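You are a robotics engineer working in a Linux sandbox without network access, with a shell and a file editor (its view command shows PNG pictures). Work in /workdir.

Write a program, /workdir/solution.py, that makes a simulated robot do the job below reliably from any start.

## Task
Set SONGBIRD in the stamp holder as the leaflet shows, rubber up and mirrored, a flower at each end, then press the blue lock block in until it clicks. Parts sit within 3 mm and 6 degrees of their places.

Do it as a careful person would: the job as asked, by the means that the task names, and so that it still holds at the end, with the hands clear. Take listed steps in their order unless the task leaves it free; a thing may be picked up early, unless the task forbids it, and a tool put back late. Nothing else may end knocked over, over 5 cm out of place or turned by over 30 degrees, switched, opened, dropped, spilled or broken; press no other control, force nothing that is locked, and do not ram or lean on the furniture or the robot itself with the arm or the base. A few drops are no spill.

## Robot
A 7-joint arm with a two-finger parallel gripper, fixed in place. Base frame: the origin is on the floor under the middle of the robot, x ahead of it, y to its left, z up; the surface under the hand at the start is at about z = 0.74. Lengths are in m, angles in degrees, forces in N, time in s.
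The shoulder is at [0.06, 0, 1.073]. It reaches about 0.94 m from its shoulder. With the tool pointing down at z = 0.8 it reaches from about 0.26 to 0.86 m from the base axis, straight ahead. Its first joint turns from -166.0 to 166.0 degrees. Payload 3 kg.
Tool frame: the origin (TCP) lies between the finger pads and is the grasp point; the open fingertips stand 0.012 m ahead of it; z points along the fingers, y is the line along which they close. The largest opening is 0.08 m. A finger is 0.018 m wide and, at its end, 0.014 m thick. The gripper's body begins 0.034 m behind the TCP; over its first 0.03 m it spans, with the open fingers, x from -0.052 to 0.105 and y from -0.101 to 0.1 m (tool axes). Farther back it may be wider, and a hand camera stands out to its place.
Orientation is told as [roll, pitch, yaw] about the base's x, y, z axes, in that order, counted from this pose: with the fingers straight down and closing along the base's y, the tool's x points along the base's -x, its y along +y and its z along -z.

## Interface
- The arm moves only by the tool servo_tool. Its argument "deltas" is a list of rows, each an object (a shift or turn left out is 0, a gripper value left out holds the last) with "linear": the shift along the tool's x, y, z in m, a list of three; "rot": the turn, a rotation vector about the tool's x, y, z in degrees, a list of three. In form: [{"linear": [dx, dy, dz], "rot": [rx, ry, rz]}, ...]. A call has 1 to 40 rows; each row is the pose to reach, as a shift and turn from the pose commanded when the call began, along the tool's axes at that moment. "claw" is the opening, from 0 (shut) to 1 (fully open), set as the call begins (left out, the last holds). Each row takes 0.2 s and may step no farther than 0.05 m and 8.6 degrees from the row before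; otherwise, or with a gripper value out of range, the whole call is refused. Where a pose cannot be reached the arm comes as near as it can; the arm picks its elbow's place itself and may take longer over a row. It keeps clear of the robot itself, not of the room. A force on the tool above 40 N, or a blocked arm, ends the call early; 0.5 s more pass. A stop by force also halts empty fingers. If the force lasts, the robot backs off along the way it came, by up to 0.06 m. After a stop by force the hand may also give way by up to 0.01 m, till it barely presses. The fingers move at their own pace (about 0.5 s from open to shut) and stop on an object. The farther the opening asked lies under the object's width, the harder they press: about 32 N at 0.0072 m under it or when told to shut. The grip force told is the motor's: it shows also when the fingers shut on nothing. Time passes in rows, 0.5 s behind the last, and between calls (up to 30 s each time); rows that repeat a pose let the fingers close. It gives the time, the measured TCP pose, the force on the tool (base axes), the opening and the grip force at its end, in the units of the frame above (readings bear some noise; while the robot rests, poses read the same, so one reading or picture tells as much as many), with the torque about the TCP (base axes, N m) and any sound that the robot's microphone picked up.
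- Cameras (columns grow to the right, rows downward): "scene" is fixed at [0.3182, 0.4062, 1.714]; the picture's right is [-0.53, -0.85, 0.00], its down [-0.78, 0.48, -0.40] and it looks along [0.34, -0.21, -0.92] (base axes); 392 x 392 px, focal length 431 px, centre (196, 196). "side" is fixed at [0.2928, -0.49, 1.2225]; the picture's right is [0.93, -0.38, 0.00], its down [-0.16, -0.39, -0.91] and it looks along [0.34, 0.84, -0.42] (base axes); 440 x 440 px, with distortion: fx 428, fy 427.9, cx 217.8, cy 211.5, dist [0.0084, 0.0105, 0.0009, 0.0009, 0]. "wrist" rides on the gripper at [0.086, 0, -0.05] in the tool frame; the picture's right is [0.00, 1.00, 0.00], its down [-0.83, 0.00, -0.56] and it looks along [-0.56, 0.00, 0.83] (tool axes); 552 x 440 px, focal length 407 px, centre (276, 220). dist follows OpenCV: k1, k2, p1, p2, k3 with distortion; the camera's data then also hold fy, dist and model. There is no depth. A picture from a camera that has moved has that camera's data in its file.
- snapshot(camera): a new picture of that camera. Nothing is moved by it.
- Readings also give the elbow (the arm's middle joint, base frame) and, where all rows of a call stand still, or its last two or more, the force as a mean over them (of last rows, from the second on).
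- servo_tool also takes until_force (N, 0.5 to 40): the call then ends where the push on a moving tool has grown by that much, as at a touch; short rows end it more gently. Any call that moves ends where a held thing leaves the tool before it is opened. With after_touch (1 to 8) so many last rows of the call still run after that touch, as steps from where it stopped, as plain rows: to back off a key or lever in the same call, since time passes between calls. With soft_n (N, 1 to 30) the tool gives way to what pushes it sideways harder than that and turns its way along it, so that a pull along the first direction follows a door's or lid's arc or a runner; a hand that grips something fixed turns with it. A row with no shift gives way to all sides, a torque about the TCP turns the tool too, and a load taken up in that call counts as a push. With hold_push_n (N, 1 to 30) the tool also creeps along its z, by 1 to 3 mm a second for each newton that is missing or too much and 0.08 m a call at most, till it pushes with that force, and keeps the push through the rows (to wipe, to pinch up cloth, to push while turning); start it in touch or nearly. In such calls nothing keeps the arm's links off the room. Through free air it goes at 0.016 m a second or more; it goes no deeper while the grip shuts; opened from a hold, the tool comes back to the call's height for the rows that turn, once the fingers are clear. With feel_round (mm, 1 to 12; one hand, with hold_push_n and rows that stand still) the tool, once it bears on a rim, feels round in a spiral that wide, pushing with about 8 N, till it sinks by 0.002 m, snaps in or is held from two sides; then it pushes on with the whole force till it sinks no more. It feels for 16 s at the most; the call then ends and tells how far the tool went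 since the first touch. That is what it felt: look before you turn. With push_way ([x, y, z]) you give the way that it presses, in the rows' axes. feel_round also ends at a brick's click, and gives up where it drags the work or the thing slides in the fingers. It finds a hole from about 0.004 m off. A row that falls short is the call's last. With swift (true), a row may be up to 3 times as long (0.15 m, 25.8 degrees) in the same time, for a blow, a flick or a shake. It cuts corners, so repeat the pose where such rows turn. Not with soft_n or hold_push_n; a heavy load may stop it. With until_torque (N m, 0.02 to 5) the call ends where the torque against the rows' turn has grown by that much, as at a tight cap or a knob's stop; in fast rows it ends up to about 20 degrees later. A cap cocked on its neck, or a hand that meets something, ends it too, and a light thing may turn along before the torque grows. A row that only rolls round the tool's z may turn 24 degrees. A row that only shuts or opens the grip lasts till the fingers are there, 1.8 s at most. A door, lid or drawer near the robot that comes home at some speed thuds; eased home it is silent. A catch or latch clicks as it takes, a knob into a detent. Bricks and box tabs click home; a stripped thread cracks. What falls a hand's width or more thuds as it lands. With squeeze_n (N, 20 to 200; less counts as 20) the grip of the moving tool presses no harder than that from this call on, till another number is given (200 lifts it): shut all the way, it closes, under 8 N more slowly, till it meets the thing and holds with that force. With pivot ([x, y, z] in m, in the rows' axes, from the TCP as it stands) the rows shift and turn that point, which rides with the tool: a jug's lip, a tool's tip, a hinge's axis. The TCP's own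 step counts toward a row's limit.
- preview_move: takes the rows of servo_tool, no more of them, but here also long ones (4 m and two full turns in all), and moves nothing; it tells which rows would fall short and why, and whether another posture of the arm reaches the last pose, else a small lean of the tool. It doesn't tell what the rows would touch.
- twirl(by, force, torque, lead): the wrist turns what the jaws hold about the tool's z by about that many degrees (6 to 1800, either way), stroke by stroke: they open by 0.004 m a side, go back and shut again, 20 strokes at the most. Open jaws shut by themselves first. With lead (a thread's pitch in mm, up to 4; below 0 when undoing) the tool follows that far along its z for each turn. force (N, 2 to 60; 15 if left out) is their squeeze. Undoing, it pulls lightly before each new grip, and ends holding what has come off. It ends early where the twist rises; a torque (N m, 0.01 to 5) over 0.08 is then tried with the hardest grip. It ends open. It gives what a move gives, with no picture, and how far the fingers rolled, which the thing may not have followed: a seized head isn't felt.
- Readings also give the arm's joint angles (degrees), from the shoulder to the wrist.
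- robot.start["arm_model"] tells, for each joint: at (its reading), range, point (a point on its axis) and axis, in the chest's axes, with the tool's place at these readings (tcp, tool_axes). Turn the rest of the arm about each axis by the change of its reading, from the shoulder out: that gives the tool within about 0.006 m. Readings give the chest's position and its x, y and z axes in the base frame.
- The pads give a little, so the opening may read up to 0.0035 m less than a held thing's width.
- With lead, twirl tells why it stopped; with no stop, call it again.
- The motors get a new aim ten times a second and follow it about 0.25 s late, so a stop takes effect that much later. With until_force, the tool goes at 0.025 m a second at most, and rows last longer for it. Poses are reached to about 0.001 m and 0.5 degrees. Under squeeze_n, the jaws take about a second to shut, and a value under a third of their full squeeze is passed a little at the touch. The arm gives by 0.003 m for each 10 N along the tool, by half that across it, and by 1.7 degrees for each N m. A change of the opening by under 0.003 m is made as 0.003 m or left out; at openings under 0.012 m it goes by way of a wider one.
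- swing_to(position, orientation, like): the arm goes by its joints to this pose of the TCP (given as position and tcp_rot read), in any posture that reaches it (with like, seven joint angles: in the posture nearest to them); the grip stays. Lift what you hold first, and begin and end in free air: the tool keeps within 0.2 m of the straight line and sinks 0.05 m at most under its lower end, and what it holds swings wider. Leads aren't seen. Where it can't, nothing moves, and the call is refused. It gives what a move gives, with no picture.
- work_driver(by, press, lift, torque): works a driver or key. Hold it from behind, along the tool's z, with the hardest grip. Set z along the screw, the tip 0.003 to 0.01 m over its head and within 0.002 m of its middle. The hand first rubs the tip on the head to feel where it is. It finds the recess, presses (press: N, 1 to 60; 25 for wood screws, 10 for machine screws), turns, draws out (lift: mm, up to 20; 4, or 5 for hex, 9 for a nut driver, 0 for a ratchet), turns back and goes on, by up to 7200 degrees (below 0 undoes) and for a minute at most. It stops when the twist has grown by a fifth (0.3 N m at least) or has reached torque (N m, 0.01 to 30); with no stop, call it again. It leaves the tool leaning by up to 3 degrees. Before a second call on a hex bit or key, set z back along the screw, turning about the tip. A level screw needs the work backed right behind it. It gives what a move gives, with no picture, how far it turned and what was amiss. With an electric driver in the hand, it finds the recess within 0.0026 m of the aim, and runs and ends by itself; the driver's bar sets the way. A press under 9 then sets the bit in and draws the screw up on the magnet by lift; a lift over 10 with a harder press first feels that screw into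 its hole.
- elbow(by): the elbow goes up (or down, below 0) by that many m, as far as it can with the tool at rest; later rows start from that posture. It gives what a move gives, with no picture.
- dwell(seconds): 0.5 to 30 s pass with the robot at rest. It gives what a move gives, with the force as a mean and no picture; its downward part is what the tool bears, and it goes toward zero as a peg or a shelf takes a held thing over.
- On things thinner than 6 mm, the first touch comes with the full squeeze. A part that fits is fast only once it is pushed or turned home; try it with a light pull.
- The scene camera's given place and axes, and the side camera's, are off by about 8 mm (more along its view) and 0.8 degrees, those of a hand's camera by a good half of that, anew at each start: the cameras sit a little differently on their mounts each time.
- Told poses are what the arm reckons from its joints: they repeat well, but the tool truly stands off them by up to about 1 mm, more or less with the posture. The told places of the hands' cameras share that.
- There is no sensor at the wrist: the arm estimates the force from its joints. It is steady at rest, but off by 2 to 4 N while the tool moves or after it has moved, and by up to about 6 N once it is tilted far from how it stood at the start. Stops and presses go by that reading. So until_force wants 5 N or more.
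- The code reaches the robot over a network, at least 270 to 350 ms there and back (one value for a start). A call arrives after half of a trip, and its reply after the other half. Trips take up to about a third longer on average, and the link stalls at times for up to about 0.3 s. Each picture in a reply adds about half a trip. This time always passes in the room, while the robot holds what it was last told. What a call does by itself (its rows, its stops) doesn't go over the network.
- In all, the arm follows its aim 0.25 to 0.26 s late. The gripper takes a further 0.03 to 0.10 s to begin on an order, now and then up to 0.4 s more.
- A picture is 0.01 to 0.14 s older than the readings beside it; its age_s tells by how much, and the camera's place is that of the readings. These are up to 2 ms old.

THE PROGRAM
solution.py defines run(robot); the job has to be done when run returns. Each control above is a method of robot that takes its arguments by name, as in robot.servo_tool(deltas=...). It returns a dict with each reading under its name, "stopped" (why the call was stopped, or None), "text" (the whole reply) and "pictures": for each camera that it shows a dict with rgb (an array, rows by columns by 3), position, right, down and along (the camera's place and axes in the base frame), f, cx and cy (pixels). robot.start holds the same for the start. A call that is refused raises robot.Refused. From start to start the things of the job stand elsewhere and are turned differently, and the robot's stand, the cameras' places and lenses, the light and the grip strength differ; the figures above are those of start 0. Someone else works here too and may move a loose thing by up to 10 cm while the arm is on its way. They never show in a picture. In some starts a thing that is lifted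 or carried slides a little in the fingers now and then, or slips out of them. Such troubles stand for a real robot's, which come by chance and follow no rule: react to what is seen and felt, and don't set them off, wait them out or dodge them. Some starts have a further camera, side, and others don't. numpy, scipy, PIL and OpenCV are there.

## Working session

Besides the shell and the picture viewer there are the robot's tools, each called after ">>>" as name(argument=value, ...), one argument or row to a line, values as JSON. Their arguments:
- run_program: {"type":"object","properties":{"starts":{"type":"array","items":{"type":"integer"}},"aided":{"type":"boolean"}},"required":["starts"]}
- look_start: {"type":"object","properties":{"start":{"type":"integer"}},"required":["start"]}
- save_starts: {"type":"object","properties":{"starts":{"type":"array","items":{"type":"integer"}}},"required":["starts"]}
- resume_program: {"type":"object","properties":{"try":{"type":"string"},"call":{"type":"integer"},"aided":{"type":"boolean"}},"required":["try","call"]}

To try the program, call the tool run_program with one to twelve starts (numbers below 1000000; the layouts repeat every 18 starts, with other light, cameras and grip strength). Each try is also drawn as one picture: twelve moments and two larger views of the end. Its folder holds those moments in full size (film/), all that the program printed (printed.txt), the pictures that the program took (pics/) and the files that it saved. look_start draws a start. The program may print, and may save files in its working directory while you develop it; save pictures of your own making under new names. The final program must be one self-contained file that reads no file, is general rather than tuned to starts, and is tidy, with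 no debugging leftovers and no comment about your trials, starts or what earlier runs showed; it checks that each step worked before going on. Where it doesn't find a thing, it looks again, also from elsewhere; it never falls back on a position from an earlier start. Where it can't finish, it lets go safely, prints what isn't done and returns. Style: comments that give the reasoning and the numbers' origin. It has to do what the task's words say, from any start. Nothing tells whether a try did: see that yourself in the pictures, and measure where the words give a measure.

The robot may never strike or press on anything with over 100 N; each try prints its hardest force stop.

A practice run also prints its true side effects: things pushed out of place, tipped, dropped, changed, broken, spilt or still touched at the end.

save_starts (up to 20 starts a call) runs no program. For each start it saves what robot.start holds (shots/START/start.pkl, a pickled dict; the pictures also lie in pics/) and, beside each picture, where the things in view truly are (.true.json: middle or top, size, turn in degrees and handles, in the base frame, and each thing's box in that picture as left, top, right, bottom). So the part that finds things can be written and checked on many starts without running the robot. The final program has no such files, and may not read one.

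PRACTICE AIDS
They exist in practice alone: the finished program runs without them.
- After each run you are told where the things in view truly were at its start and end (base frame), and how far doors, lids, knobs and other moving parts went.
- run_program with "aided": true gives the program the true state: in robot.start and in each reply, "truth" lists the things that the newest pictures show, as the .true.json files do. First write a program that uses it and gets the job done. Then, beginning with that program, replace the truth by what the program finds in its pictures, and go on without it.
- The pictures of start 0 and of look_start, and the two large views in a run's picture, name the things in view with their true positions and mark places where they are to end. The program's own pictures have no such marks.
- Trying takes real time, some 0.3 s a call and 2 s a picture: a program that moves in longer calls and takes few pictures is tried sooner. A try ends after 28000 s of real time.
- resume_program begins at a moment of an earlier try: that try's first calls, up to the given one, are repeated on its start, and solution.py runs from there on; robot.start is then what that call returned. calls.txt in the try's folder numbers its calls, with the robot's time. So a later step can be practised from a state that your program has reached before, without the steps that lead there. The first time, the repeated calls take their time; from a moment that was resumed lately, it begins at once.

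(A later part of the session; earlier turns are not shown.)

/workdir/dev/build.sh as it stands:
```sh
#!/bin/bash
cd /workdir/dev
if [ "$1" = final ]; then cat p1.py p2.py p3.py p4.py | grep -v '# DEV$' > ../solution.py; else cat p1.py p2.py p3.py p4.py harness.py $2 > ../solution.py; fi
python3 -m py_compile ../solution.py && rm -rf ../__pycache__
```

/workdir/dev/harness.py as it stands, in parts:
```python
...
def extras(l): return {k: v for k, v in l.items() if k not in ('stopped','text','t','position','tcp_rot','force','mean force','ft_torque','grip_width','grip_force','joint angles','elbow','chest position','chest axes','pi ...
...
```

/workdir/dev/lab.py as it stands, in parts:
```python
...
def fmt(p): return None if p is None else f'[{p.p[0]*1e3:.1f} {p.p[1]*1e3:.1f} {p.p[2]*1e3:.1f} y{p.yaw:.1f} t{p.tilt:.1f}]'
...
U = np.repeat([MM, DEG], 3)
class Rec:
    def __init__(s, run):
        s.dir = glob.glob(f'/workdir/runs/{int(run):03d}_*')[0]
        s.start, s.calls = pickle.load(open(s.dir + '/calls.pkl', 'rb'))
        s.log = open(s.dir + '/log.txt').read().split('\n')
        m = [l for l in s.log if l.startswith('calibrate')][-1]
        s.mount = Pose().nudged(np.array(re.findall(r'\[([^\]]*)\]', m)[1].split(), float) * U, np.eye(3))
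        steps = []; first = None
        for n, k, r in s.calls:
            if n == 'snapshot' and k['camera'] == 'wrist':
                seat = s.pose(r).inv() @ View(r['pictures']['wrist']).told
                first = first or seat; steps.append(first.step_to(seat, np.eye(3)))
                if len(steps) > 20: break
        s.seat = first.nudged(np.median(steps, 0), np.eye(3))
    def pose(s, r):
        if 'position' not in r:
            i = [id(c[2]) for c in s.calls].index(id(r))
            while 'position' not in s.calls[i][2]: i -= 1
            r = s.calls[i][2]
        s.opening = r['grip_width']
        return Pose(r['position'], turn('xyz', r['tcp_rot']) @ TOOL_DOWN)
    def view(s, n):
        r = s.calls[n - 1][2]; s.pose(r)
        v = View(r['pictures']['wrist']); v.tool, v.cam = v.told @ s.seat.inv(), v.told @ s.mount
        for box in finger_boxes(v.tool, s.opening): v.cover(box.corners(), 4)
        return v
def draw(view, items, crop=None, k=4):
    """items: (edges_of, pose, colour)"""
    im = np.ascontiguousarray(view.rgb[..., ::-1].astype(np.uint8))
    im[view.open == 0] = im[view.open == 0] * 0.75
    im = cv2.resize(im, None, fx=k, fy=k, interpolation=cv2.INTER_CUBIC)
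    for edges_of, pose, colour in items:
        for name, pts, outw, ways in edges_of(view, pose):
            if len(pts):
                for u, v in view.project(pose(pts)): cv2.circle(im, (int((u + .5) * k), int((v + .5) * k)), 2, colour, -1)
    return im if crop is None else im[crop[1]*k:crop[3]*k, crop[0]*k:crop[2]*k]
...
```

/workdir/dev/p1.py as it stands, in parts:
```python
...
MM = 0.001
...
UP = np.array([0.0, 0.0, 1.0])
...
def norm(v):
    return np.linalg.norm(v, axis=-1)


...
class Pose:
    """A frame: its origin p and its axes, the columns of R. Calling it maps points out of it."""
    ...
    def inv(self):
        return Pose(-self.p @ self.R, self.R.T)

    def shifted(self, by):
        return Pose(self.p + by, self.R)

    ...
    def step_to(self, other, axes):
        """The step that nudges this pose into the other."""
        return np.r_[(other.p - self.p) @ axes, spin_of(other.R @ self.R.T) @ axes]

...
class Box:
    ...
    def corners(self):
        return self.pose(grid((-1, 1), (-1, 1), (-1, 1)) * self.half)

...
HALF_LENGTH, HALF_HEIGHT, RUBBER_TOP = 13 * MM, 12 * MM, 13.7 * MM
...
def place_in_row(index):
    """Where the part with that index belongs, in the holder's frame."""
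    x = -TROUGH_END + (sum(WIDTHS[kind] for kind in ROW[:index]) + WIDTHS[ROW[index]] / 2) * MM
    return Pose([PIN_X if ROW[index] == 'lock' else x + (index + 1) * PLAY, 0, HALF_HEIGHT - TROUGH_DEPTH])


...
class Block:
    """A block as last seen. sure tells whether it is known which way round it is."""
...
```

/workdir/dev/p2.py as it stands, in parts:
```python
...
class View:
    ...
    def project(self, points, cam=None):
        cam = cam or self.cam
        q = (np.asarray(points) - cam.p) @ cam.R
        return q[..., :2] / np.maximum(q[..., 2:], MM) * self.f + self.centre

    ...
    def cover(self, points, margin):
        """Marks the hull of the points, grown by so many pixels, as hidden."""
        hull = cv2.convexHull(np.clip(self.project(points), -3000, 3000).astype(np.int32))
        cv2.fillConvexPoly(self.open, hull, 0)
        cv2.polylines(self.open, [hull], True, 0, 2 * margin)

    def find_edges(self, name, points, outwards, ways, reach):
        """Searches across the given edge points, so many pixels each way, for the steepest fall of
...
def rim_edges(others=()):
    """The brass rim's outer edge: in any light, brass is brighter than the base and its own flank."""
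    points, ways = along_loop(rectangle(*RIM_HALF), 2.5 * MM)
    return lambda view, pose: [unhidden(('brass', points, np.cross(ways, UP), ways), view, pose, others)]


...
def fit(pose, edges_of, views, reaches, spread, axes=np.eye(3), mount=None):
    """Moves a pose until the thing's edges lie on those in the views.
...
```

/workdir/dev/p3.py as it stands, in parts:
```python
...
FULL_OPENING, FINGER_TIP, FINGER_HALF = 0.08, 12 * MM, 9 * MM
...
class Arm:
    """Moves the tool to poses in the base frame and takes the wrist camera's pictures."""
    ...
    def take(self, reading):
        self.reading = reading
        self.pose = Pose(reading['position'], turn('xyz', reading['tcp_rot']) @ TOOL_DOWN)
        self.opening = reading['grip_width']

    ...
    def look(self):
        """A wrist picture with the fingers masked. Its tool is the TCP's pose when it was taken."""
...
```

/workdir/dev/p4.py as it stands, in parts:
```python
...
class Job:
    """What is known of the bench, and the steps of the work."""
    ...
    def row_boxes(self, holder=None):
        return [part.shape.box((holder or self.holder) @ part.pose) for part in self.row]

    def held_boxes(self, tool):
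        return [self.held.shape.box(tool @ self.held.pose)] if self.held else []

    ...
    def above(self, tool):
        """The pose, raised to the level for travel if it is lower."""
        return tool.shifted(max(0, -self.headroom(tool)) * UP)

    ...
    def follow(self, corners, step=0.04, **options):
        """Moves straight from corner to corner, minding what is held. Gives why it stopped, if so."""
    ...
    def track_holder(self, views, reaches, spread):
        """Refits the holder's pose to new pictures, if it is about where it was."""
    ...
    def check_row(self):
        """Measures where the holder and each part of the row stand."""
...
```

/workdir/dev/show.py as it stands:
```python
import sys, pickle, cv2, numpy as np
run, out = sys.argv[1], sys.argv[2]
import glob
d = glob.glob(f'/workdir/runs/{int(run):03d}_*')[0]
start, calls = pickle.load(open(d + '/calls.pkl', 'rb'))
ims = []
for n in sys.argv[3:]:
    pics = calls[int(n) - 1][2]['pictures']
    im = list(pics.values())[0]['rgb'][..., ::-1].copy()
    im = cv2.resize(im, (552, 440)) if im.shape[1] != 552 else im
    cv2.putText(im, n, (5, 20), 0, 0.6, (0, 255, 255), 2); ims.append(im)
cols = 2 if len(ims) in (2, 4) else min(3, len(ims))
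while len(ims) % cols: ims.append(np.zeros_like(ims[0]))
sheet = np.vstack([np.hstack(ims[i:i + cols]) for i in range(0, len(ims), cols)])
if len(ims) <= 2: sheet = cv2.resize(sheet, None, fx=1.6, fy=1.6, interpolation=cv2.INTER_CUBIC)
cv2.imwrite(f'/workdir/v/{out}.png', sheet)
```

```bash
cd /workdir/runs/007_start0; n=$(grep -n '===== lock' log.txt | tail -1 | cut -d: -f1); tail -n +$n log.txt | cut -c1-330 | sed 's/chest position.*//' ; echo; grep -v '^   move\|^   look' log.txt | awk '/===== flower/{c++} c==1' | cut -c1-160 | head -20
```

```text
===== lock
   move [593.2 210.8 830.4 y-119.5 t180.0] {'claw': 0.42500000000000004} err [ 0.25 -0.49 -0.82 -0.04 -0.1   0.14] t 880.3 F [0.1, 3.9, 1.0] w 0.0335 J [-32  44  55 118 -52  46  -6]  {'stops so far': '1, the hardest at 40 N'}
   look #582
scan 
   move [620.3 252.6 885.7 y-119.5 t150.0]  err [ 0.22 -0.05 -0.31  0.22 -0.02  0.05] t 882.7 F [1.2, -0.1, -1.0] w 0.0335 J [ -6  51  47  85 -45  92  -9]  {'stops so far': '1, the hardest at 40 N'}
   look #584
scan lock(0.9,0.1,0.1,-0)
   move [592.9 212.1 830.4 y-119.4 t180.0] {'claw': 0.42500000000000004} err [ 0.09 -0.07 -0.71  0.1   0.17 -0.01] t 885.0 F [-0.7, 1.5, 1.6] w 0.0335 J [-32  44  54 118 -52  46  -6]  {'stops so far': '1, the hardest at 40 N'}
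   look #586
scan lock(1.9,1.0,0.2,-1)
pick lock [593.9 213.0 773.2 y-120.1 t180.0] opening 0.034
   move [593.9 213.0 796.2 y-120.1 t180.0] {'claw': 0.42500000000000004} err [0.07 0.24 0.04 0.11 0.17 0.2 ] t 886.8 F [-1.4, 1.4, 0.4] w 0.0335 J [-28  47  50 117 -54  43  -4]  {'stops so far': '1, the hardest at 40 N'}
   move [593.9 213.0 773.2 y-120.1 t180.0] {'until_force': 8} err [ 0.37  0.44  0.34 -0.03  0.14 -0.2 ] t 888.8 F [-0.6, 1.0, 0.1] w 0.0335 J [-27  50  48 116 -57  42  -2]  {'stops so far': '1, the hardest at 40 N'}
   move [594.0 213.1 773.3 y-120.2 t180.0] {'claw': 0.0} err [ 0.16  0.41  0.34 -0.02  0.1  -0.14] t 890.3 F [-0.5, 1.1, -0.1] w 0.0254 J [-27  50  48 116 -57  42  -2]  {'stops so far': '1, the hardest at 40 N'}
   move [594.1 213.2 828.9 y-120.2 t179.9]  err [-0.49 -0.21  0.12 -0.01  0.07 -0.1 ] t 891.9 F [-0.8, 1.5, 1.7] w 0.0254 J [-31  44  54 118 -51  46  -5]  {'stops so far': '1, the hardest at 40 N'}
   look #591
held [ 1.22 -0.48 -1.56  0.01  0.   -0.01] [0.89] [1.8 -0.5 11.9 y-0.2 t179.9]
   move [487.2 206.0 827.8 y-126.0 t178.6]  err [ 0.13 -0.69 -0.57  0.19 -0.29  0.26] t 894.2 F [-2.3, 2.3, 2.0] w 0.0254 J [-39  32  59 139 -54  33   9]  {'stops so far': '1, the hardest at 40 N'}
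   look #593
held [ 0.6  -0.11 -0.67 -0.   -0.    0.06] [1.] [2.4 -0.6 11.2 y-0.2 t179.9]
holder [ 0.4   0.8   0.6   0.   -0.    0.12] [0.98] [535.6 270.8 776.5 y-125.6 t1.5]
offset [-0.5   0.27 39.16]
   move [487.2 205.4 817.9 y-125.8 t178.6]  err [-0.22 -0.59 -0.22 -0.04 -0.11  0.08] t 896.2 F [-3.7, 2.4, 0.1] w 0.0254 J [-38  33  56 139 -56  33  10]  {'stops so far': '1, the hardest at 40 N'}
   look #595
held [ 0.05 -0.01  0.   -0.01 -0.    0.02] [1.] [2.5 -0.6 11.2 y-0.1 t179.9]
holder [ 0.23  0.14  0.27  0.    0.   -0.06] [0.98] [535.6 270.5 776.8 y-125.7 t1.6]
offset [ 0.46  0.24 29.6 ]
   move [487.1 205.2 818.2 y-125.8 t178.6]  err [-0.13 -0.32 -0.49 -0.04 -0.11  0.02] t 898.0 F [-3.8, 2.4, 0.1] w 0.0254 J [-38  33  56 139 -56  33  10]  {'stops so far': '1, the hardest at 40 N'}
   move [487.9 205.5 788.2 y-125.8 t178.6] {'until_force': 8} err [-0.29  0.12  1.2  -0.09 -0.19  0.12] t 902.0 F [-3.0, 0.9, 7.1] w 0.0254 J [-32  36  50 137 -61  31  14]  {'stops so far': '1, the hardest at 40 N'}
   look #598
held [ 0.3   0.09  0.15  0.04  0.   -0.24] [0.78] [2.7 -0.5 11.4 y-0.4 t179.8]
holder [ 0.11 -0.24  0.37  1.35  0.67 -0.  ] [1.] [535.3 270.6 777.1 y-125.7 t3.0]
at place [ 0.08  0.19  1.98 -1.1  -0.63  0.37]
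   move [487.8 205.5 788.6 y-125.8 t178.5] {'claw': 0.41501507340573346} err [-0.21  0.18  0.34 -0.07 -0.13  0.08] t 904.2 F [-1.4, 1.7, 2.0] w 0.0335 J [-32  36  50 137 -61  31  14]  {'stops so far': '1, the hardest at 40 N'}
   move [487.7 205.6 818.9 y-125.8 t178.5]  err [-0.14 -0.27 -0.94 -0.05 -0.09 -0.04] t 905.7 F [-1.2, 0.1, 1.7] w 0.0335 J [-37  32  56 139 -55  33  10]  {'stops so far': '1, the hardest at 40 N'}
   move [485.7 203.2 815.3 y-125.8 t178.5] {'claw': 0} err [-0.19  0.41 -0.3  -0.07 -0.13  0.08] t 906.9 F [-0.8, 0.0, 3.1] w 0.0 J [-37  32  55 139 -56  32  10]  {'stops so far': '1, the hardest at 40 N'}
   move [485.7 203.2 788.3 y-125.8 t178.5] {'until_force': 8} err [-0.29  0.11 13.9  -0.07 -0.13  0.08] t 909.8 F [-1.8, -1.7, 5.1] w 0.0 J [-34  34  52 138 -58  31  12] stopped in row 10: the force on the tool changed by as much as was asked; the commanded pose now lies on the row's line, as far along as the tool got {'stops so
   look #603
holder [-0.12 -0.03  0.36  0.44  0.4  -0.14] [0.97] [535.3 270.7 777.5 y-125.8 t3.6]
tip 8 [82.75 -0.1  16.34] t: 909.8
position: [0.4854, 0.2033, 0.8022]
tcp_rot: [-1.0, -1.2, 54.3]
force: [-1.8, -1.7, 5.1]
ft_torque: [0.13, -0.19, 0.03]
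grip_width: 0.0
grip_force: 23.0
joint angles: [-34.2, 33.7, 52.4, 138.3, -58.1, 31.2, 11.9]
elbow: [0.277, -0.068, 1.3079]
joints allow a turn about the tool's z of: [190.0, -230.0]

chest axes: [[1.0, 0.0, 0.0], [0.0, 1.0, 0.0001], [0.0, -0.0001, 1.0]]
stops so far: 1, the hardest at 40 N
stopped in row 10: the force on the tool changed by as much as was asked; the commanded pose now lies on the row's line, as far along as the tool got
   move [485.7 203.2 808.3 y-125.8 t178.5]  err [ 0.51 -0.39 -1.4   0.15  0.33  0.09] t 912.2 F [-1.1, 0.5, 0.7] w 0.0 J [-35  34  54 138 -56  32  10]  {'stops so far': '1, the hardest at 40 N'}
   move [485.7 203.2 788.3 y-125.8 t178.5] {'until_force': 20} err [-0.29 -0.29 13.2  -0.23 -0.01 -0.12] t 914.6 F [-1.5, 0.1, 5.1] w 0.0 J [-34  34  52 138 -58  31  12] stopped in row 8: the force on the tool changed by as much as was asked; the commanded pose now lies on the row's line, as far along as the tool got {'stops so 
   look #606
holder [ 0.51 -0.53  0.8   1.37  1.08 -0.14] [1.] [534.6 270.6 778.2 y-125.9 t5.3]
tip 20 [82.5   1.22 16.43] t: 914.6
position: [0.4854, 0.2029, 0.8015]
tcp_rot: [-1.0, -1.0, 54.1]
force: [-1.5, 0.1, 5.1]
ft_torque: [0.08, -0.09, 0.11]
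grip_width: 0.0
grip_force: 23.2
joint angles: [-33.8, 33.6, 52.0, 138.3, -57.7, 31.1, 11.8]
elbow: [0.2769, -0.0671, 1.3082]
joints allow a turn about the tool's z of: [190.0, -230.0]

chest axes: [[1.0, 0.0, 0.0001], [0.0, 1.0, 0.0001], [-0.0001, -0.0001, 1.0]]
stops so far: 1, the hardest at 40 N
stopped in row 8: the force on the tool changed by as much as was asked; the commanded pose now lies on the row's line, as far along as the tool got
   move [485.7 203.2 808.3 y-125.8 t178.5]  err [ 0.71 -0.49 -1.4   0.06  0.39 -0.11] t 917.0 F [-2.1, 1.0, 1.3] w 0.0 J [-35  33  53 138 -56  32  10]  {'stops so far': '1, the hardest at 40 N'}
   move [485.7 203.2 788.3 y-125.8 t178.5] {'until_force': 30} err [-0.39  0.11 12.8   0.29 -0.15 -0.11] t 919.8 F [-4.1, 0.3, 7.9] w 0.0 J [-34  34  52 138 -58  30  12] stopped in row 10: the force on the tool changed by as much as was asked; the commanded pose now lies on the row's line, as far along as the tool got {'stops so
   look #609
holder [ 0.06 -0.32  0.27  0.4   0.51 -0.01] [1.] [534.2 270.7 778.5 y-125.8 t5.9]
tip 30 [81.8   1.29 16.33] t: 919.8
position: [0.4853, 0.2033, 0.8011]
tcp_rot: [-0.8, -1.5, 54.1]
force: [-4.1, 0.3, 7.9]
ft_torque: [-0.08, -0.01, 0.06]
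grip_width: 0.0
grip_force: 22.5
joint angles: [-33.6, 33.5, 51.6, 138.4, -57.5, 30.3, 11.6]
elbow: [0.277, -0.0658, 1.308]
joints allow a turn about the tool's z of: [190.0, -230.0]

chest axes: [[1.0, 0.0, 0.0001], [0.0, 1.0, 0.0001], [-0.0001, -0.0001, 1.0]]
stops so far: 1, the hardest at 40 N
stopped in row 10: the force on the tool changed by as much as was asked; the commanded pose now lies on the row's line, as far along as the tool got
   move [485.7 203.2 808.3 y-125.8 t178.5]  err [ 0.71 -0.09 -1.2  -0.11  0.15 -0.11] t 922.2 F [-1.4, 2.4, 2.1] w 0.0 J [-34  33  53 138 -56  31  10]  {'stops so far': '1, the hardest at 40 N'}
   move [485.9 203.2 824.2 y-125.8 t178.6]  err [ 0.5  -0.76 -0.89  0.06  0.13 -0.08] t 923.4 F [-1.3, 2.3, 1.0] w 0.0 J [-37  31  56 139 -52  32   8]  {'stops so far': '1, the hardest at 40 N'}
   move [506.1 225.7 974.1 y-125.9 t180.0]  err [ 0.37 -0.37 -0.61  0.22 -0.04  0.05] t 925.7 F [-1.3, 1.8, 0.3] w 0.0 J [-63  23  92 134 -30  51  -6]  {'stops so far': '1, the hardest at 40 N'}
   look #613
   move [567.6 310.7 974.4 y-125.8 t150.0]  err [ 0.93 -0.42 -0.99  0.13  0.01  0.29] t 928.9 F [-0.2, -1.5, -0.3] w 0.0 J [ -4  44  53  84 -36 100   0]  {'stops so far': '1, the hardest at 40 N'}
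   look #615
holder [-1.7  -0.34 -2.49 -1.86 -3.13  0.21] [0.99 1.  ] [535.2 272.3 776.1 y-125.8 t2.7]
  row flower [ 1.21  0.07  2.4   0.03 -0.92  0.14] [0.97 1.  ] 0.84
  row D [ 0.65  0.44  2.49  0.68  0.76 -0.54] [1.   0.99] 0.73
  row R [ 0.31  0.13  2.45  0.02  1.53 -0.4 ] [1. 1.] 0.7
  row I [ 0.27  0.07  1.75  0.17  0.32 -0.28] [1. 1.] 0.63
  row B [ 0.    0.21  1.9   0.15  0.81 -0.25] [1. 1.] 0.69
  row G [ 0.24  0.29  1.72 -0.38  0.56 -0.41] [1. 1.] 0.65
  row N [-0.25  0.47  1.51  0.07  0.95 -0.14] [0.96 0.99] 0.68
  row O [-0.46  0.45  1.12 -0.07  0.61 -0.43] [0.98 0.98] 0.69
  row S [-0.48  0.86  1.27  0.09 -0.02 -0.24] [1. 1.] 0.65
  row flower [-0.77  0.71  0.57 -0.02 -0.02  0.07] [0.97 1.  ] 0.74
  row lock [ 0.24 -0.07  2.87 -1.19 -0.59  0.2 ] [0.84 0.59] 0.79
scan 
cpu 32.688700356

===== flower
scan flower(1.1,1.0,-0.7,179) E(2.2,1.0,-0.7,0) O?(1.3,2.9,-0.7,-3)
pick flower [666.5 19.9 773.3 y-79.9 t180.0] opening 0.034
   searched [1.  0.6] [1.   0.75]
held [ 1.72 -0.4  -2.04 -0.14 -1.62 -0.03] [1.   0.75] [-0.2 -0.4 11.3 y-0.1 t178.4]
held [-0.04  0.01  0.   -0.04 -0.02  0.11] [0.9 0.8] [-0.2 -0.4 11.3 y0.0 t178.4]
holder [ 0.25  0.57  0.06 -0.    0.   -0.02] [0.97] [535.3 271.1 776.2 y-125.9 t1.8]
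offset [145.86  -0.2   38.3 ]
held [-0.23 -0.02  0.12  0.   -0.   -0.03] [1.  0.7] [-0.5 -0.4 11.4 y-0.0 t178.4]
holder [-0.1  -1.31 -0.31 -0.    0.01 -0.01] [1.] [534.4 272.0 775.8 y-125.9 t1.8]
offset [ 1.55  1.12 29.95]
held [ 0.37 -0.03 -0.16  0.04  0.03 -0.04] [0.95 0.75] [-0.1 -0.4 11.2 y-0.1 t178.4]
holder [-0.    0.5  -0.25  0.    0.    0.01] [1.] [534.8 271.7 775.6 y-125.9 t1.8]
offset [ 2.18 -0.3   1.34]
holder [-0.31  0.42  0.24  0.26  0.09  0.05] [1. 1.] [535.3 271.7 775.9 y-125.8 t2.1]
  row flower [ 0.64 -0.34  0.73  0.02 -0.04 -0.11] [1. 1.] 0.8
scan N?(2.8,0.1,-0.8,179)
===== D
scan D(1.2,0.2,-0.7,-1)
pick D [751.2 419.2 771.7 y170.0 t160.0] opening 0.034
```

View /workdir/runs/007_start0/film.png

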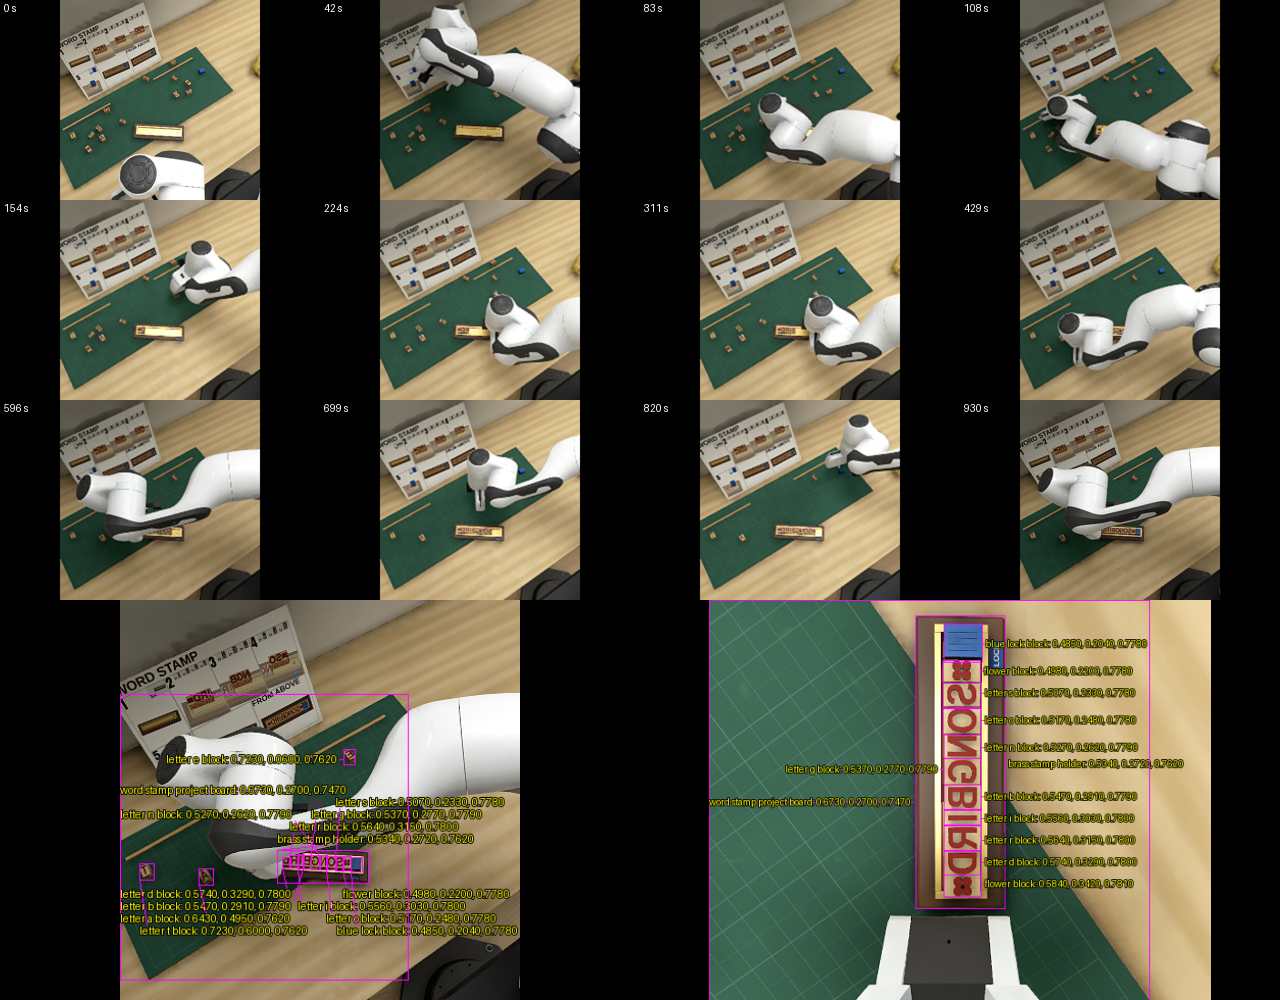

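```bash
cd /workdir/runs/007_start0; grep -n -m1 -B14 -A12 'stops so far' log.txt | cut -c1-420; grep '^calibrate\|^mat\|^holder found' log.txt; python3 - <<'EOF'
import pickle
s,c=pickle.load(open('calls.pkl','rb'))
keys={}
for i,(n,k,r) in enumerate(c):
    for key in r: keys.setdefault(key,i+1)
print(keys)
for i,(n,k,r) in enumerate(c):
    if 'click' in r['text'] or 'sound' in r['text'] or 'hear' in r['text']: print(i+1, r['text'])
EOF
```

```text
903-holder [ 0.72  1.09  0.48 -0.    0.   -0.12] [0.97] [535.5 270.6 776.2 y-125.8 t1.8]
904-offset [-0.94  0.88 38.15]
905-   move [493.6 215.5 818.5 y-125.8 t177.9]  err [-0.46 -0.09  0.35  0.07  0.14  0.25] t 711.3 F [-1.6, 1.4, 0.2] w 0.0251 J [-35  34  57 136 -56  37  11]  
906-   look #460
907-held [-0.1  -0.02  0.05 -0.02 -0.    0.07] [1.   0.75] [-0.4 -0.5 11.4 y0.2 t178.4]
908-holder [0.07 0.22 0.05 0.   0.   0.03] [1.] [535.7 270.4 776.3 y-125.8 t1.8]
909-offset [ 4.79 -0.41 30.57]
910-TROUBLE flower has slid in the fingers
911-   move [493.4 215.5 827.1 y-125.7 t178.0]  err [ 0.68 -0.06 -0.04  0.05  0.1   0.18] t 713.0 F [-2.2, 1.3, -0.2] w 0.0251 J [-36  33  58 136 -54  37  10]  
912-put down flower [593.0 211.4 760.1 y-120.0 t0.0]
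913-   move [592.4 211.6 826.7 y-119.8 t178.4]  err [ 0.71 -0.47  0.09 -0.06  0.05 -0.26] t 714.7 F [0.6, 1.2, 0.3] w 0.0251 J [-31  44  54 118 -53  48  -4]  
914-   look #463
915-held [ 0.2   0.   -0.08 -0.01  0.02  0.03] [1.   0.75] [-0.2 -0.5 11.4 y0.2 t178.4]
916-   move [592.5 211.7 801.5 y-119.8 t178.4]  err [-0.69 -0.23  0.53  0.06  0.1  -0.3 ] t 716.4 F [-2.4, 1.0, 0.7] w 0.0251 J [-29  47  51 117 -55  46  -3]  
917:   move [592.5 211.7 771.5 y-119.8 t178.4] {'until_force': 8} err [ 0.01 -0.33  2.23 -0.03  0.15  0.2 ] t 718.8 F [-1.3, 3.8, 2.4] w 0.0251 J [-26  49  48 116 -58  44  -2] stopped in row 8: the force on the tool passed its limit at 40 N (the readings are from after the stop); the commanded pose is now the measured one {'stops so far': '1, the hardest at 40 N', 'stopped in row 8': 'the force on the tool passed its
918-   move [592.5 211.4 773.7 y-119.6 t178.4] {'claw': 0.4153763802092636} err [-0.1  0.   0.   0.   0.   0. ] t 720.3 F [-1.1, 3.6, 2.3] w 0.0332 J [-26  49  48 116 -58  44  -2]  {'stops so far': '1, the hardest at 40 N'}
919-   move [592.5 211.4 815.7 y-119.6 t178.4]  err [-0.57  0.3   0.13  0.09 -0.05 -0.  ] t 721.9 F [-2.6, 1.9, 1.2] w 0.0332 J [-30  45  52 118 -53  46  -5]  {'stops so far': '1, the hardest at 40 N'}
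920-   move [512.6 222.6 971.9 y-119.6 t180.0]  err [-0.73  0.3  -0.51 -0.04  0.14  0.1 ] t 724.1 F [0.2, 1.8, 1.9] w 0.0332 J [-61  26  90 132 -33  52 -11]  {'stops so far': '1, the hardest at 40 N'}
921-   look #469
922-   move [564.4 313.8 972.2 y-119.6 t150.0]  err [-0.23  0.36 -0.27 -0.35 -0.   -0.23] t 726.5 F [-0.4, -0.2, -0.7] w 0.0332 J [ -3  44  54  85 -39 100  -4]  {'stops so far': '1, the hardest at 40 N'}
923-   look #471
924-holder [-0.67 -1.19 -0.51 -0.7   0.11  0.05] [0.99 1.  ] [535.1 271.7 775.7 y-125.7 t1.3]
925-  row flower [ 0.65 -0.53  1.81  0.06 -0.73  0.08] [0.97 1.  ] 0.79
926-  row D [ 0.22 -0.2   1.95  0.62  0.64 -0.23] [1.   0.97] 0.74
927-  row R [-0.01 -0.52  1.88  0.05  1.22 -0.13] [0.99 1.  ] 0.7
928-  row I [ 0.15 -0.47  1.68  0.14  0.23 -0.04] [1. 1.] 0.61
929-  row B [-0.24 -0.47  1.42  0.17  0.68 -0.32] [1. 1.] 0.69
holder found [533.4 266.0 786.9 y-125.6 t1.7]
calibrate [534.9 275.3 783.2 y-125.7 t2.2] [5.17 5.86 4.27 0.08 0.34 0.19] [1. 1.]
calibrate [534.8 272.8 777.9 y-125.8 t2.2] [3.89 4.31 9.7  0.11 0.18 0.2 ] [1. 1. 1.]
calibrate [534.7 271.7 776.5 y-125.8 t2.0] [ 2.11  5.06 11.27  0.35  0.33  0.24] [1. 1. 1. 1.]
calibrate [534.7 271.7 776.5 y-125.8 t2.0] [ 2.1   5.07 11.19  0.34  0.34  0.22] [1. 1. 1. 1. 1.]
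calibrate [534.9 271.6 776.0 y-125.7 t1.8] [ 1.48  4.92 11.79  0.31  0.44  0.12] [1.   1.   1.   1.   1.   0.97]
calibrate [535.0 271.6 776.1 y-125.9 t1.8] [ 1.33  4.89 11.7   0.29  0.43  0.27] [1.   1.   1.   1.   1.   0.98 1.  ]
mat [673.0 271.4 748.1 y-0.0 t0.0]
{'stopped': 1, 'text': 1, 'taken': 1, 'truth': 1, 'pictures': 1, 't': 2, 'position': 2, 'tcp_rot': 2, 'force': 2, 'ft_torque': 2, 'grip_width': 2, 'grip_force': 2, 'joint angles': 2, 'elbow': 2, "joints allow a turn about the tool's z of": 2, 'chest position': 2, 'chest axes': 2, 'mean force': 32, 'stopped in row 11': 209, 'stopped in row 7': 251, 'stopped in row 8': 285, 'stops so far': 465, 'stopped in row 10': 602}
```

```bash
cd /workdir/dev; python3 - <<'EOF'
import pickle
for s in range(18):
    st = pickle.load(open(f'/workdir/shots/{s}/start.pkl','rb'))
    w = st['pictures']['wrist']; print(s, [k for k in w if k not in ('position','right','down','along','rgb','f','cx','cy')], w['f'], w['cx'], w['cy'], w['rgb'].shape, '|', [k for k in st['pictures']['scene'] if k not in ('position','right','down','along','rgb','f','cx','cy')])
EOF
python3 - <<'EOF'
s = open('/workdir/dev/lab.py').read()
s = s.replace("class Rec:\n    def __init__(s, run):\n        s.dir = glob.glob(f'/workdir/runs/{int(run):03d}_*')[0]", "class Rec:\n    def __init__(s, run, start='*'):\n        s.dir = glob.glob(f'/workdir/runs/{int(run):03d}_start{start}')[0]\n        try: s.states = pickle.load(open(s.dir + '/states.pkl', 'rb'))\n        except OSError: pass")
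s = s.replace("def draw(", '''def job_at(r, n):
    """The job's state as it was just after look n."""
    st = r.states[n]; P = lambda p: p and Pose(*p); B = lambda b: b and Block(b[0], P(b[1]), b[2])
    j = Job.__new__(Job); j.arm = Arm.__new__(Arm)
    j.mat, j.holder, j.row, j.loose, j.held = P(st['mat']), P(st['holder']), [B(b) for b in st['row']], [B(b) for b in st['loose']], B(st['held'])
    v = r.view(n); j.arm.mount, j.arm.seat, j.arm.calibrated, j.arm.opening, j.arm.aim, j.arm.pose = P(st['mount']), P(st['seat']), True, r.opening, v.tool, v.tool
    return j, v
def draw(''')
open('/workdir/dev/lab.py', 'w').write(s)
s = open('/workdir/dev/show.py').read()
s = s.replace("d = glob.glob(f'/workdir/runs/{int(run):03d}_*')[0]", "run, _, st = run.partition(':')\nd = glob.glob(f'/workdir/runs/{int(run):03d}_start{st or \"*\"}')[0]")
open('/workdir/dev/show.py', 'w').write(s)
EOF
cat > t4.py <<'EOF'
from lab import *
import sys
r = Rec(int(sys.argv[1]), sys.argv[2])
looks = sorted(r.states)
cal = looks[:7]
near = []
for n in looks[7:]:
    j, v = job_at(r, n)
    if len(j.row) > 3: break
    t = j.holder.inv() @ v.tool
    if j.held and abs(t.p[1]) < .01 and .03 < t.p[2] < .07:
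        for b in j.held_boxes(v.tool) + j.row_boxes(): v.cover(b.corners(), 4)
        near.append((n, v))
H = job_at(r, looks[8])[0].holder
cv = [r.view(n) for n in cal]
for name, views in (('cal', cv), ('cal+near', cv + [v for n, v in near[:4]]), ('cal+allnear', cv + [v for n, v in near])):
    h, m, s = fit(H, rim_edges(), views, (8, 4, 2, 2, 1.5), (10, 10, 10, 3, 3, 3), mount=r.mount)
    print(name, fmt(h), Pose().step_to(m, np.eye(3)) / U, s)
    for v in views:
        (name, pts, o, w), = rim_edges()(v, h)
        spots, nrm, falls = v.find_edges(name, h(pts), o @ h.R.T, w @ h.R.T, 2)
        d = np.sum((spots - v.project(h(pts))) * nrm, 1)
        print('   ', round(norm(v.cam.p - h(pts).mean(0)), 3), [round(float(np.median(d[o @ a > .9])), 2) if (o @ a > .9).any() else None for a in np.array([[1, 0, 0], [-1, 0, 0], [0, 1, 0], [0, -1, 0]])])
EOF
python3 t4.py 7 0 | head -60
```

```text
0 ['age_s'] 407.4 276.0 220.0 (440, 552, 3) | ['age_s']
1 ['age_s'] 407.4 276.0 220.0 (440, 552, 3) | ['age_s']
2 ['age_s'] 407.4 276.0 220.0 (440, 552, 3) | ['age_s']
3 ['age_s'] 407.4 276.0 220.0 (440, 552, 3) | ['age_s']
4 ['age_s'] 407.4 276.0 220.0 (440, 552, 3) | ['age_s']
5 ['age_s'] 407.4 276.0 220.0 (440, 552, 3) | ['age_s']
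6 ['age_s'] 407.4 276.0 220.0 (440, 552, 3) | ['age_s']
7 ['age_s'] 407.4 276.0 220.0 (440, 552, 3) | ['age_s']
8 ['age_s'] 407.4 276.0 220.0 (440, 552, 3) | ['age_s']
9 ['age_s'] 407.4 276.0 220.0 (440, 552, 3) | ['age_s']
10 ['age_s'] 407.4 276.0 220.0 (440, 552, 3) | ['age_s']
11 ['age_s'] 407.4 276.0 220.0 (440, 552, 3) | ['age_s']
12 ['age_s'] 407.4 276.0 220.0 (440, 552, 3) | ['age_s']
13 ['age_s'] 407.4 276.0 220.0 (440, 552, 3) | ['age_s']
14 ['age_s'] 407.4 276.0 220.0 (440, 552, 3) | ['age_s']
15 ['age_s'] 407.4 276.0 220.0 (440, 552, 3) | ['age_s']
16 ['age_s'] 407.4 276.0 220.0 (440, 552, 3) | ['age_s']
17 ['age_s'] 407.4 276.0 220.0 (440, 552, 3) | ['age_s']
cal [535.0 271.6 776.1 y-125.9 t1.8] [ 1.33  4.89 11.7   0.29  0.43  0.27] [1.   1.   1.   1.   1.   0.98 1.  ]
    0.347 [-0.25, -0.12, -0.04, 0.19]
    0.249 [0.65, -0.81, 0.11, 0.07]
    0.247 [0.38, -0.51, 0.03, 0.09]
    0.249 [None, 0.17, 0.18, -0.06]
    0.241 [-0.45, 0.11, -0.19, 0.15]
    0.241 [-0.32, 0.53, 0.09, 0.03]
    0.24 [-0.06, -0.05, 0.1, -0.12]
cal+near [535.0 271.6 776.1 y-125.4 t1.8] [ 1.1   5.11 11.77  0.34  0.55 -0.18] [1.   1.   1.   1.   1.   0.98 1.   0.97 0.97 0.99 1.  ]
    0.347 [-0.06, -0.27, 0.0, 0.15]
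    0.249 [0.81, -0.94, 0.04, 0.08]
    0.247 [0.12, -0.3, 0.03, 0.09]
    0.249 [None, 0.16, 0.16, -0.04]
    0.241 [-0.39, 0.08, -0.23, 0.18]
    0.241 [-0.56, 0.76, 0.04, 0.06]
    0.24 [-0.09, -0.02, 0.14, -0.15]
    0.113 [-0.03, None, 0.03, 0.19]
    0.101 [None, -0.38, -0.77, 0.36]
    0.113 [0.08, None, 0.29, -0.0]
    0.102 [None, None, 0.43, -0.46]
cal+allnear [535.0 271.6 776.1 y-125.4 t1.8] [ 1.13  5.11 11.78  0.34  0.54 -0.2 ] [1.   1.   1.   1.   1.   0.98 1.   0.97 0.94 0.97 1.   1.   0.94 1.   0.91]
    0.347 [-0.04, -0.31, 0.02, 0.14]
    0.249 [0.82, -0.97, 0.02, 0.07]
    0.247 [0.11, -0.31, 0.02, 0.1]
    0.249 [None, 0.17, 0.14, -0.04]
    0.241 [-0.4, 0.06, -0.25, 0.19]
    0.241 [-0.59, 0.75, 0.07, 0.08]
    0.24 [-0.1, -0.02, 0.15, -0.15]
    0.113 [0.13, None, -0.17, 0.34]
    0.101 [None, -0.31, -0.79, 0.41]
    0.113 [0.28, None, 0.06, 0.15]
    0.102 [None, None, 0.4, -0.4]
    0.113 [-0.17, None, 0.55, -0.14]
    0.102 [None, None, 0.64, -0.74]
    0.116 [-0.4, None, 0.33, -0.0]
    0.104 [None, None, -0.66, 1.09]
```

```bash
cd /workdir/dev; python3 show.py 7:0 a 595 598 603 609 613 615; python3 - <<'EOF'
import pickle
T = pickle.load(open('truths.pkl','rb'))
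print(type(T))
for s in range(18):
    t = T[s]
    print(s, sorted({round(x['centre'][2],4) for x in t if 'block' in x['name']}), [ (x['centre'], x.get('size')) for x in t if 'board' in x['name']][:1])
EOF
sed -n 595,603p ../runs/007_start0/calls.txt | cut -c1-150
```

```text
<class 'dict'>
0 [0.761, 0.762] [([0.673, 0.27, 0.747], [0.84, 0.31, 0.015])]
1 [0.761, 0.762] [([0.673, 0.17, 0.747], [0.84, 0.31, 0.015])]
2 [0.761, 0.762] [([0.529, 0.482, 0.747], [0.84, 0.31, 0.015])]
3 [0.761, 0.762] []
4 [0.761, 0.762] []
5 [0.761, 0.762] []
6 [0.761, 0.762] [([0.666, 0.22, 0.747], [0.84, 0.31, 0.015])]
7 [0.761, 0.762] [([0.673, 0.22, 0.747], [0.84, 0.31, 0.015])]
8 [0.761, 0.762] []
9 [0.761, 0.762] []
10 [0.761, 0.762] []
11 [0.761, 0.762] [([0.673, 0.27, 0.747], [0.84, 0.31, 0.015])]
12 [0.761, 0.762] [([0.665, 0.175, 0.747], [0.84, 0.31, 0.015])]
13 [0.761, 0.762] [([0.532, 0.49, 0.747], [0.84, 0.31, 0.015])]
14 [0.761, 0.762] []
15 [0.761, 0.762] []
16 [0.761, 0.762] []
17 [0.761, 0.762] []
595 896.6 s snapshot
596 898.0 s servo_tool
597 902.0 s servo_tool
598 902.4 s snapshot
599 904.2 s servo_tool
600 905.7 s servo_tool
601 906.9 s servo_tool
602 909.8 s servo_tool
603 910.2 s snapshot
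```

View /workdir/v/a.png

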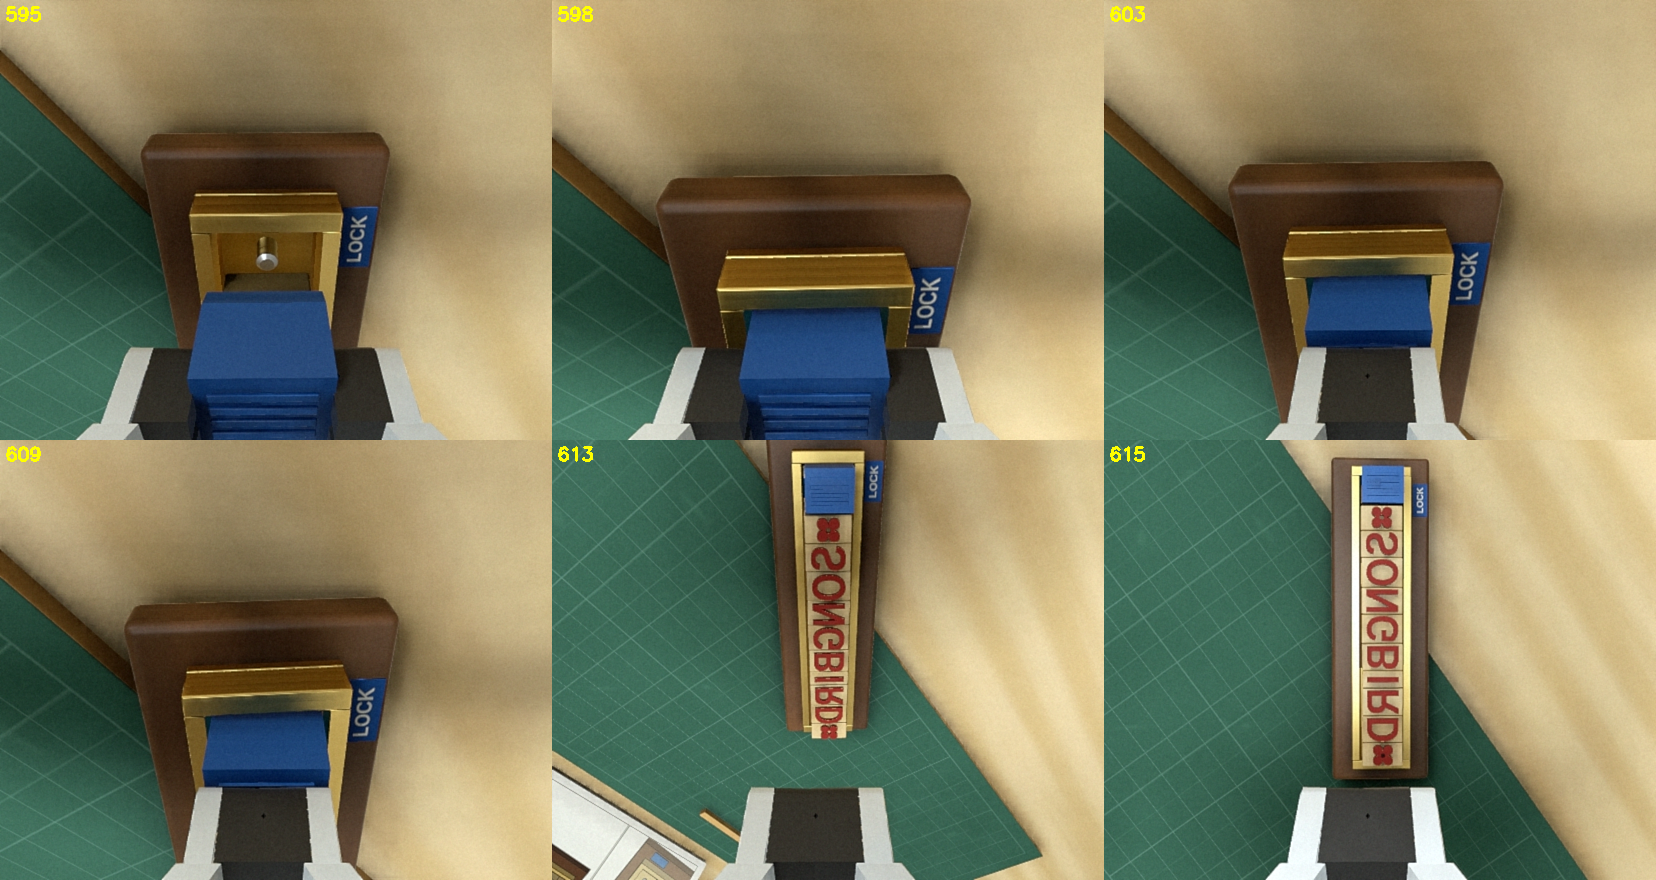

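```bash
cd /workdir/dev; cat > x1.py <<'EOF'
_run0 = _run
def load_job(robot, folder, n):
    st = pickle.load(open(f'/workdir/runs/{folder}/states.pkl', 'rb'))[n]
    P = lambda p: p and Pose(*p); B = lambda b: b and Block(b[0], P(b[1]), b[2])
    if 'position' not in robot.start or 'wrist' not in robot.start.get('pictures', {}):
        r = robot.dwell(seconds=0.5); r['pictures'] = robot.snapshot(camera='wrist')['pictures']; robot.start = r
    j = Job(robot)
    j.mat, j.holder, j.row, j.loose, j.held = P(st['mat']), P(st['holder']), [B(b) for b in st['row']], [B(b) for b in st['loose']], B(st['held'])
    j.arm.mount, j.arm.calibrated = P(st['mount']), True
    return j
def _run(robot):
    j = load_job(robot, '007_start0', 603)
    top = Pose(j.holder(place_in_row(10).p + (HALF_HEIGHT + FINGER_TIP) * UP), j.arm.aim.R)
    j.follow([top.shifted(5 * MM * UP)], 2 * MM)
    j.follow([top.shifted(-6 * MM * UP)], 1 * MM, until_force=6)
    for f in (8, 14, 20, 25, 30):
        r = robot.servo_tool(deltas=[{}] * 15, hold_push_n=f)
        j.arm.take(r); j.arm.aim = j.arm.pose
        print(f, r['position'], r['force'], r.get('mean force'), r['stopped'], extras(r))
        view = j.arm.look()
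        j.track_holder([view], (10, 6, 3, 1.5, 1.5), (1, 1, 3, 2, 2, 1))
        print('  tip', j.holder.inv()(view.tool([0, 0, FINGER_TIP])) / MM, j.holder.tilt)
    j.follow([j.arm.aim.shifted(20 * MM * UP)], 2 * MM)
    j.follow([j.above(j.arm.aim)], 0.02)
    j.check_row()
EOF
./build.sh dev x1.py
```

```text
(no output)
```

>>> resume_program(
  try="007_start0",
  call=601,
  aided=true,
)

```text
start 0: the program ran to its end; ended at 944 s after 20 calls; force stops 1, the hardest at 40 N; side effects: none; picture: runs/008_start0/film.png
truly, at the start (base frame, m): brass stamp holder middle [0.534, 0.271, 0.762], turned -125.0 degrees; flower block middle [0.632, 0.567, 0.762], turned 100.0 degrees; letter d block middle [0.75, 0.419, 0.762], turned 171.0 degrees; letter r block middle [0.624, 0.045, 0.762], turned -4.0 degrees; letter i block middle [0.682, 0.53, 0.762], turned 23.0 degrees; letter b block middle [0.796, 0.181, 0.762], turned 118.0 degrees; letter g block middle [0.804, 0.016, 0.762], turned -174.0 degrees; letter n block middle [0.662, 0.384, 0.762], turned -59.0 degrees; letter o block middle [0.643, 0.105, 0.762], turned -89.0 degrees; letter s block middle [0.69, 0.489, 0.762], turned -72.0 degrees; flower block middle [0.665, 0.021, 0.762], turned -79.0 degrees; blue lock block middle [0.684, -0.077, 0.761], turned -13.0 degrees; letter a block middle [0.643, 0.495, 0.762], turned -90.0 degrees; word stamp project board middle [0.673, 0.27, 0.747], turned -90.0 degrees
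truly, at the end (base frame, m): brass stamp holder middle [0.535, 0.272, 0.762], turned -125.0 degrees; flower block middle [0.498, 0.221, 0.778], turned 55.0 degrees; letter d block middle [0.574, 0.33, 0.78], turned -125.0 degrees; letter r block middle [0.564, 0.316, 0.78], turned -125.0 degrees; letter i block middle [0.556, 0.304, 0.78], turned -125.0 degrees; letter b block middle [0.547, 0.292, 0.779], turned -125.0 degrees; letter g block middle [0.537, 0.277, 0.779], turned -125.0 degrees; letter n block middle [0.527, 0.263, 0.779], turned -125.0 degrees; letter o block middle [0.517, 0.249, 0.778], turned -125.0 degrees; letter s block middle [0.507, 0.234, 0.778], turned -125.0 degrees; flower block middle [0.583, 0.343, 0.781], turned -125.0 degrees; blue lock block middle [0.486, 0.205, 0.778], turned 55.0 degrees; word stamp project board middle [0.673, 0.27, 0.747], turned -90.0 degrees; letter a block middle [0.643, 0.495, 0.762], turned -90.0 degrees; letter e block middle [0.723, 0.06, 0.762], turned -89.0 degrees; letter t block middle [0.723, 0.6, 0.762], turned -94.0 degrees
8 [0.4858, 0.203, 0.8007] [-1.8, -0.5, 6.9] [-2.17, -0.32, 6.68] None {'stops so far': '1, the hardest at 40 N'}
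  tip [81.97  1.98 16.72] 5.413265284092046
14 [0.4859, 0.2031, 0.8004] [-6.2, -1.4, 16.4] [-4.44, -1.17, 13.78] None {'stops so far': '1, the hardest at 40 N'}
  tip [81.66  2.49 16.23] 6.784243859211422
20 [0.486, 0.2032, 0.8004] [-6.8, -1.4, 19.2] [-6.64, -1.66, 19.54] None {'stops so far': '1, the hardest at 40 N'}
  tip [81.62  2.52 16.19] 7.056517605203425
25 [0.4859, 0.2034, 0.8003] [-6.4, -2.5, 24.2] [-6.45, -2.65, 24.19] None {'stops so far': '1, the hardest at 40 N'}
  tip [81.65  2.41 16.09] 7.173730173385427
30 [0.4861, 0.2035, 0.8002] [-9.8, -2.6, 30.8] [-9.4, -2.52, 29.74] None {'stops so far': '1, the hardest at 40 N'}
  tip [81.66  2.48 15.97] 7.411386090621178
```

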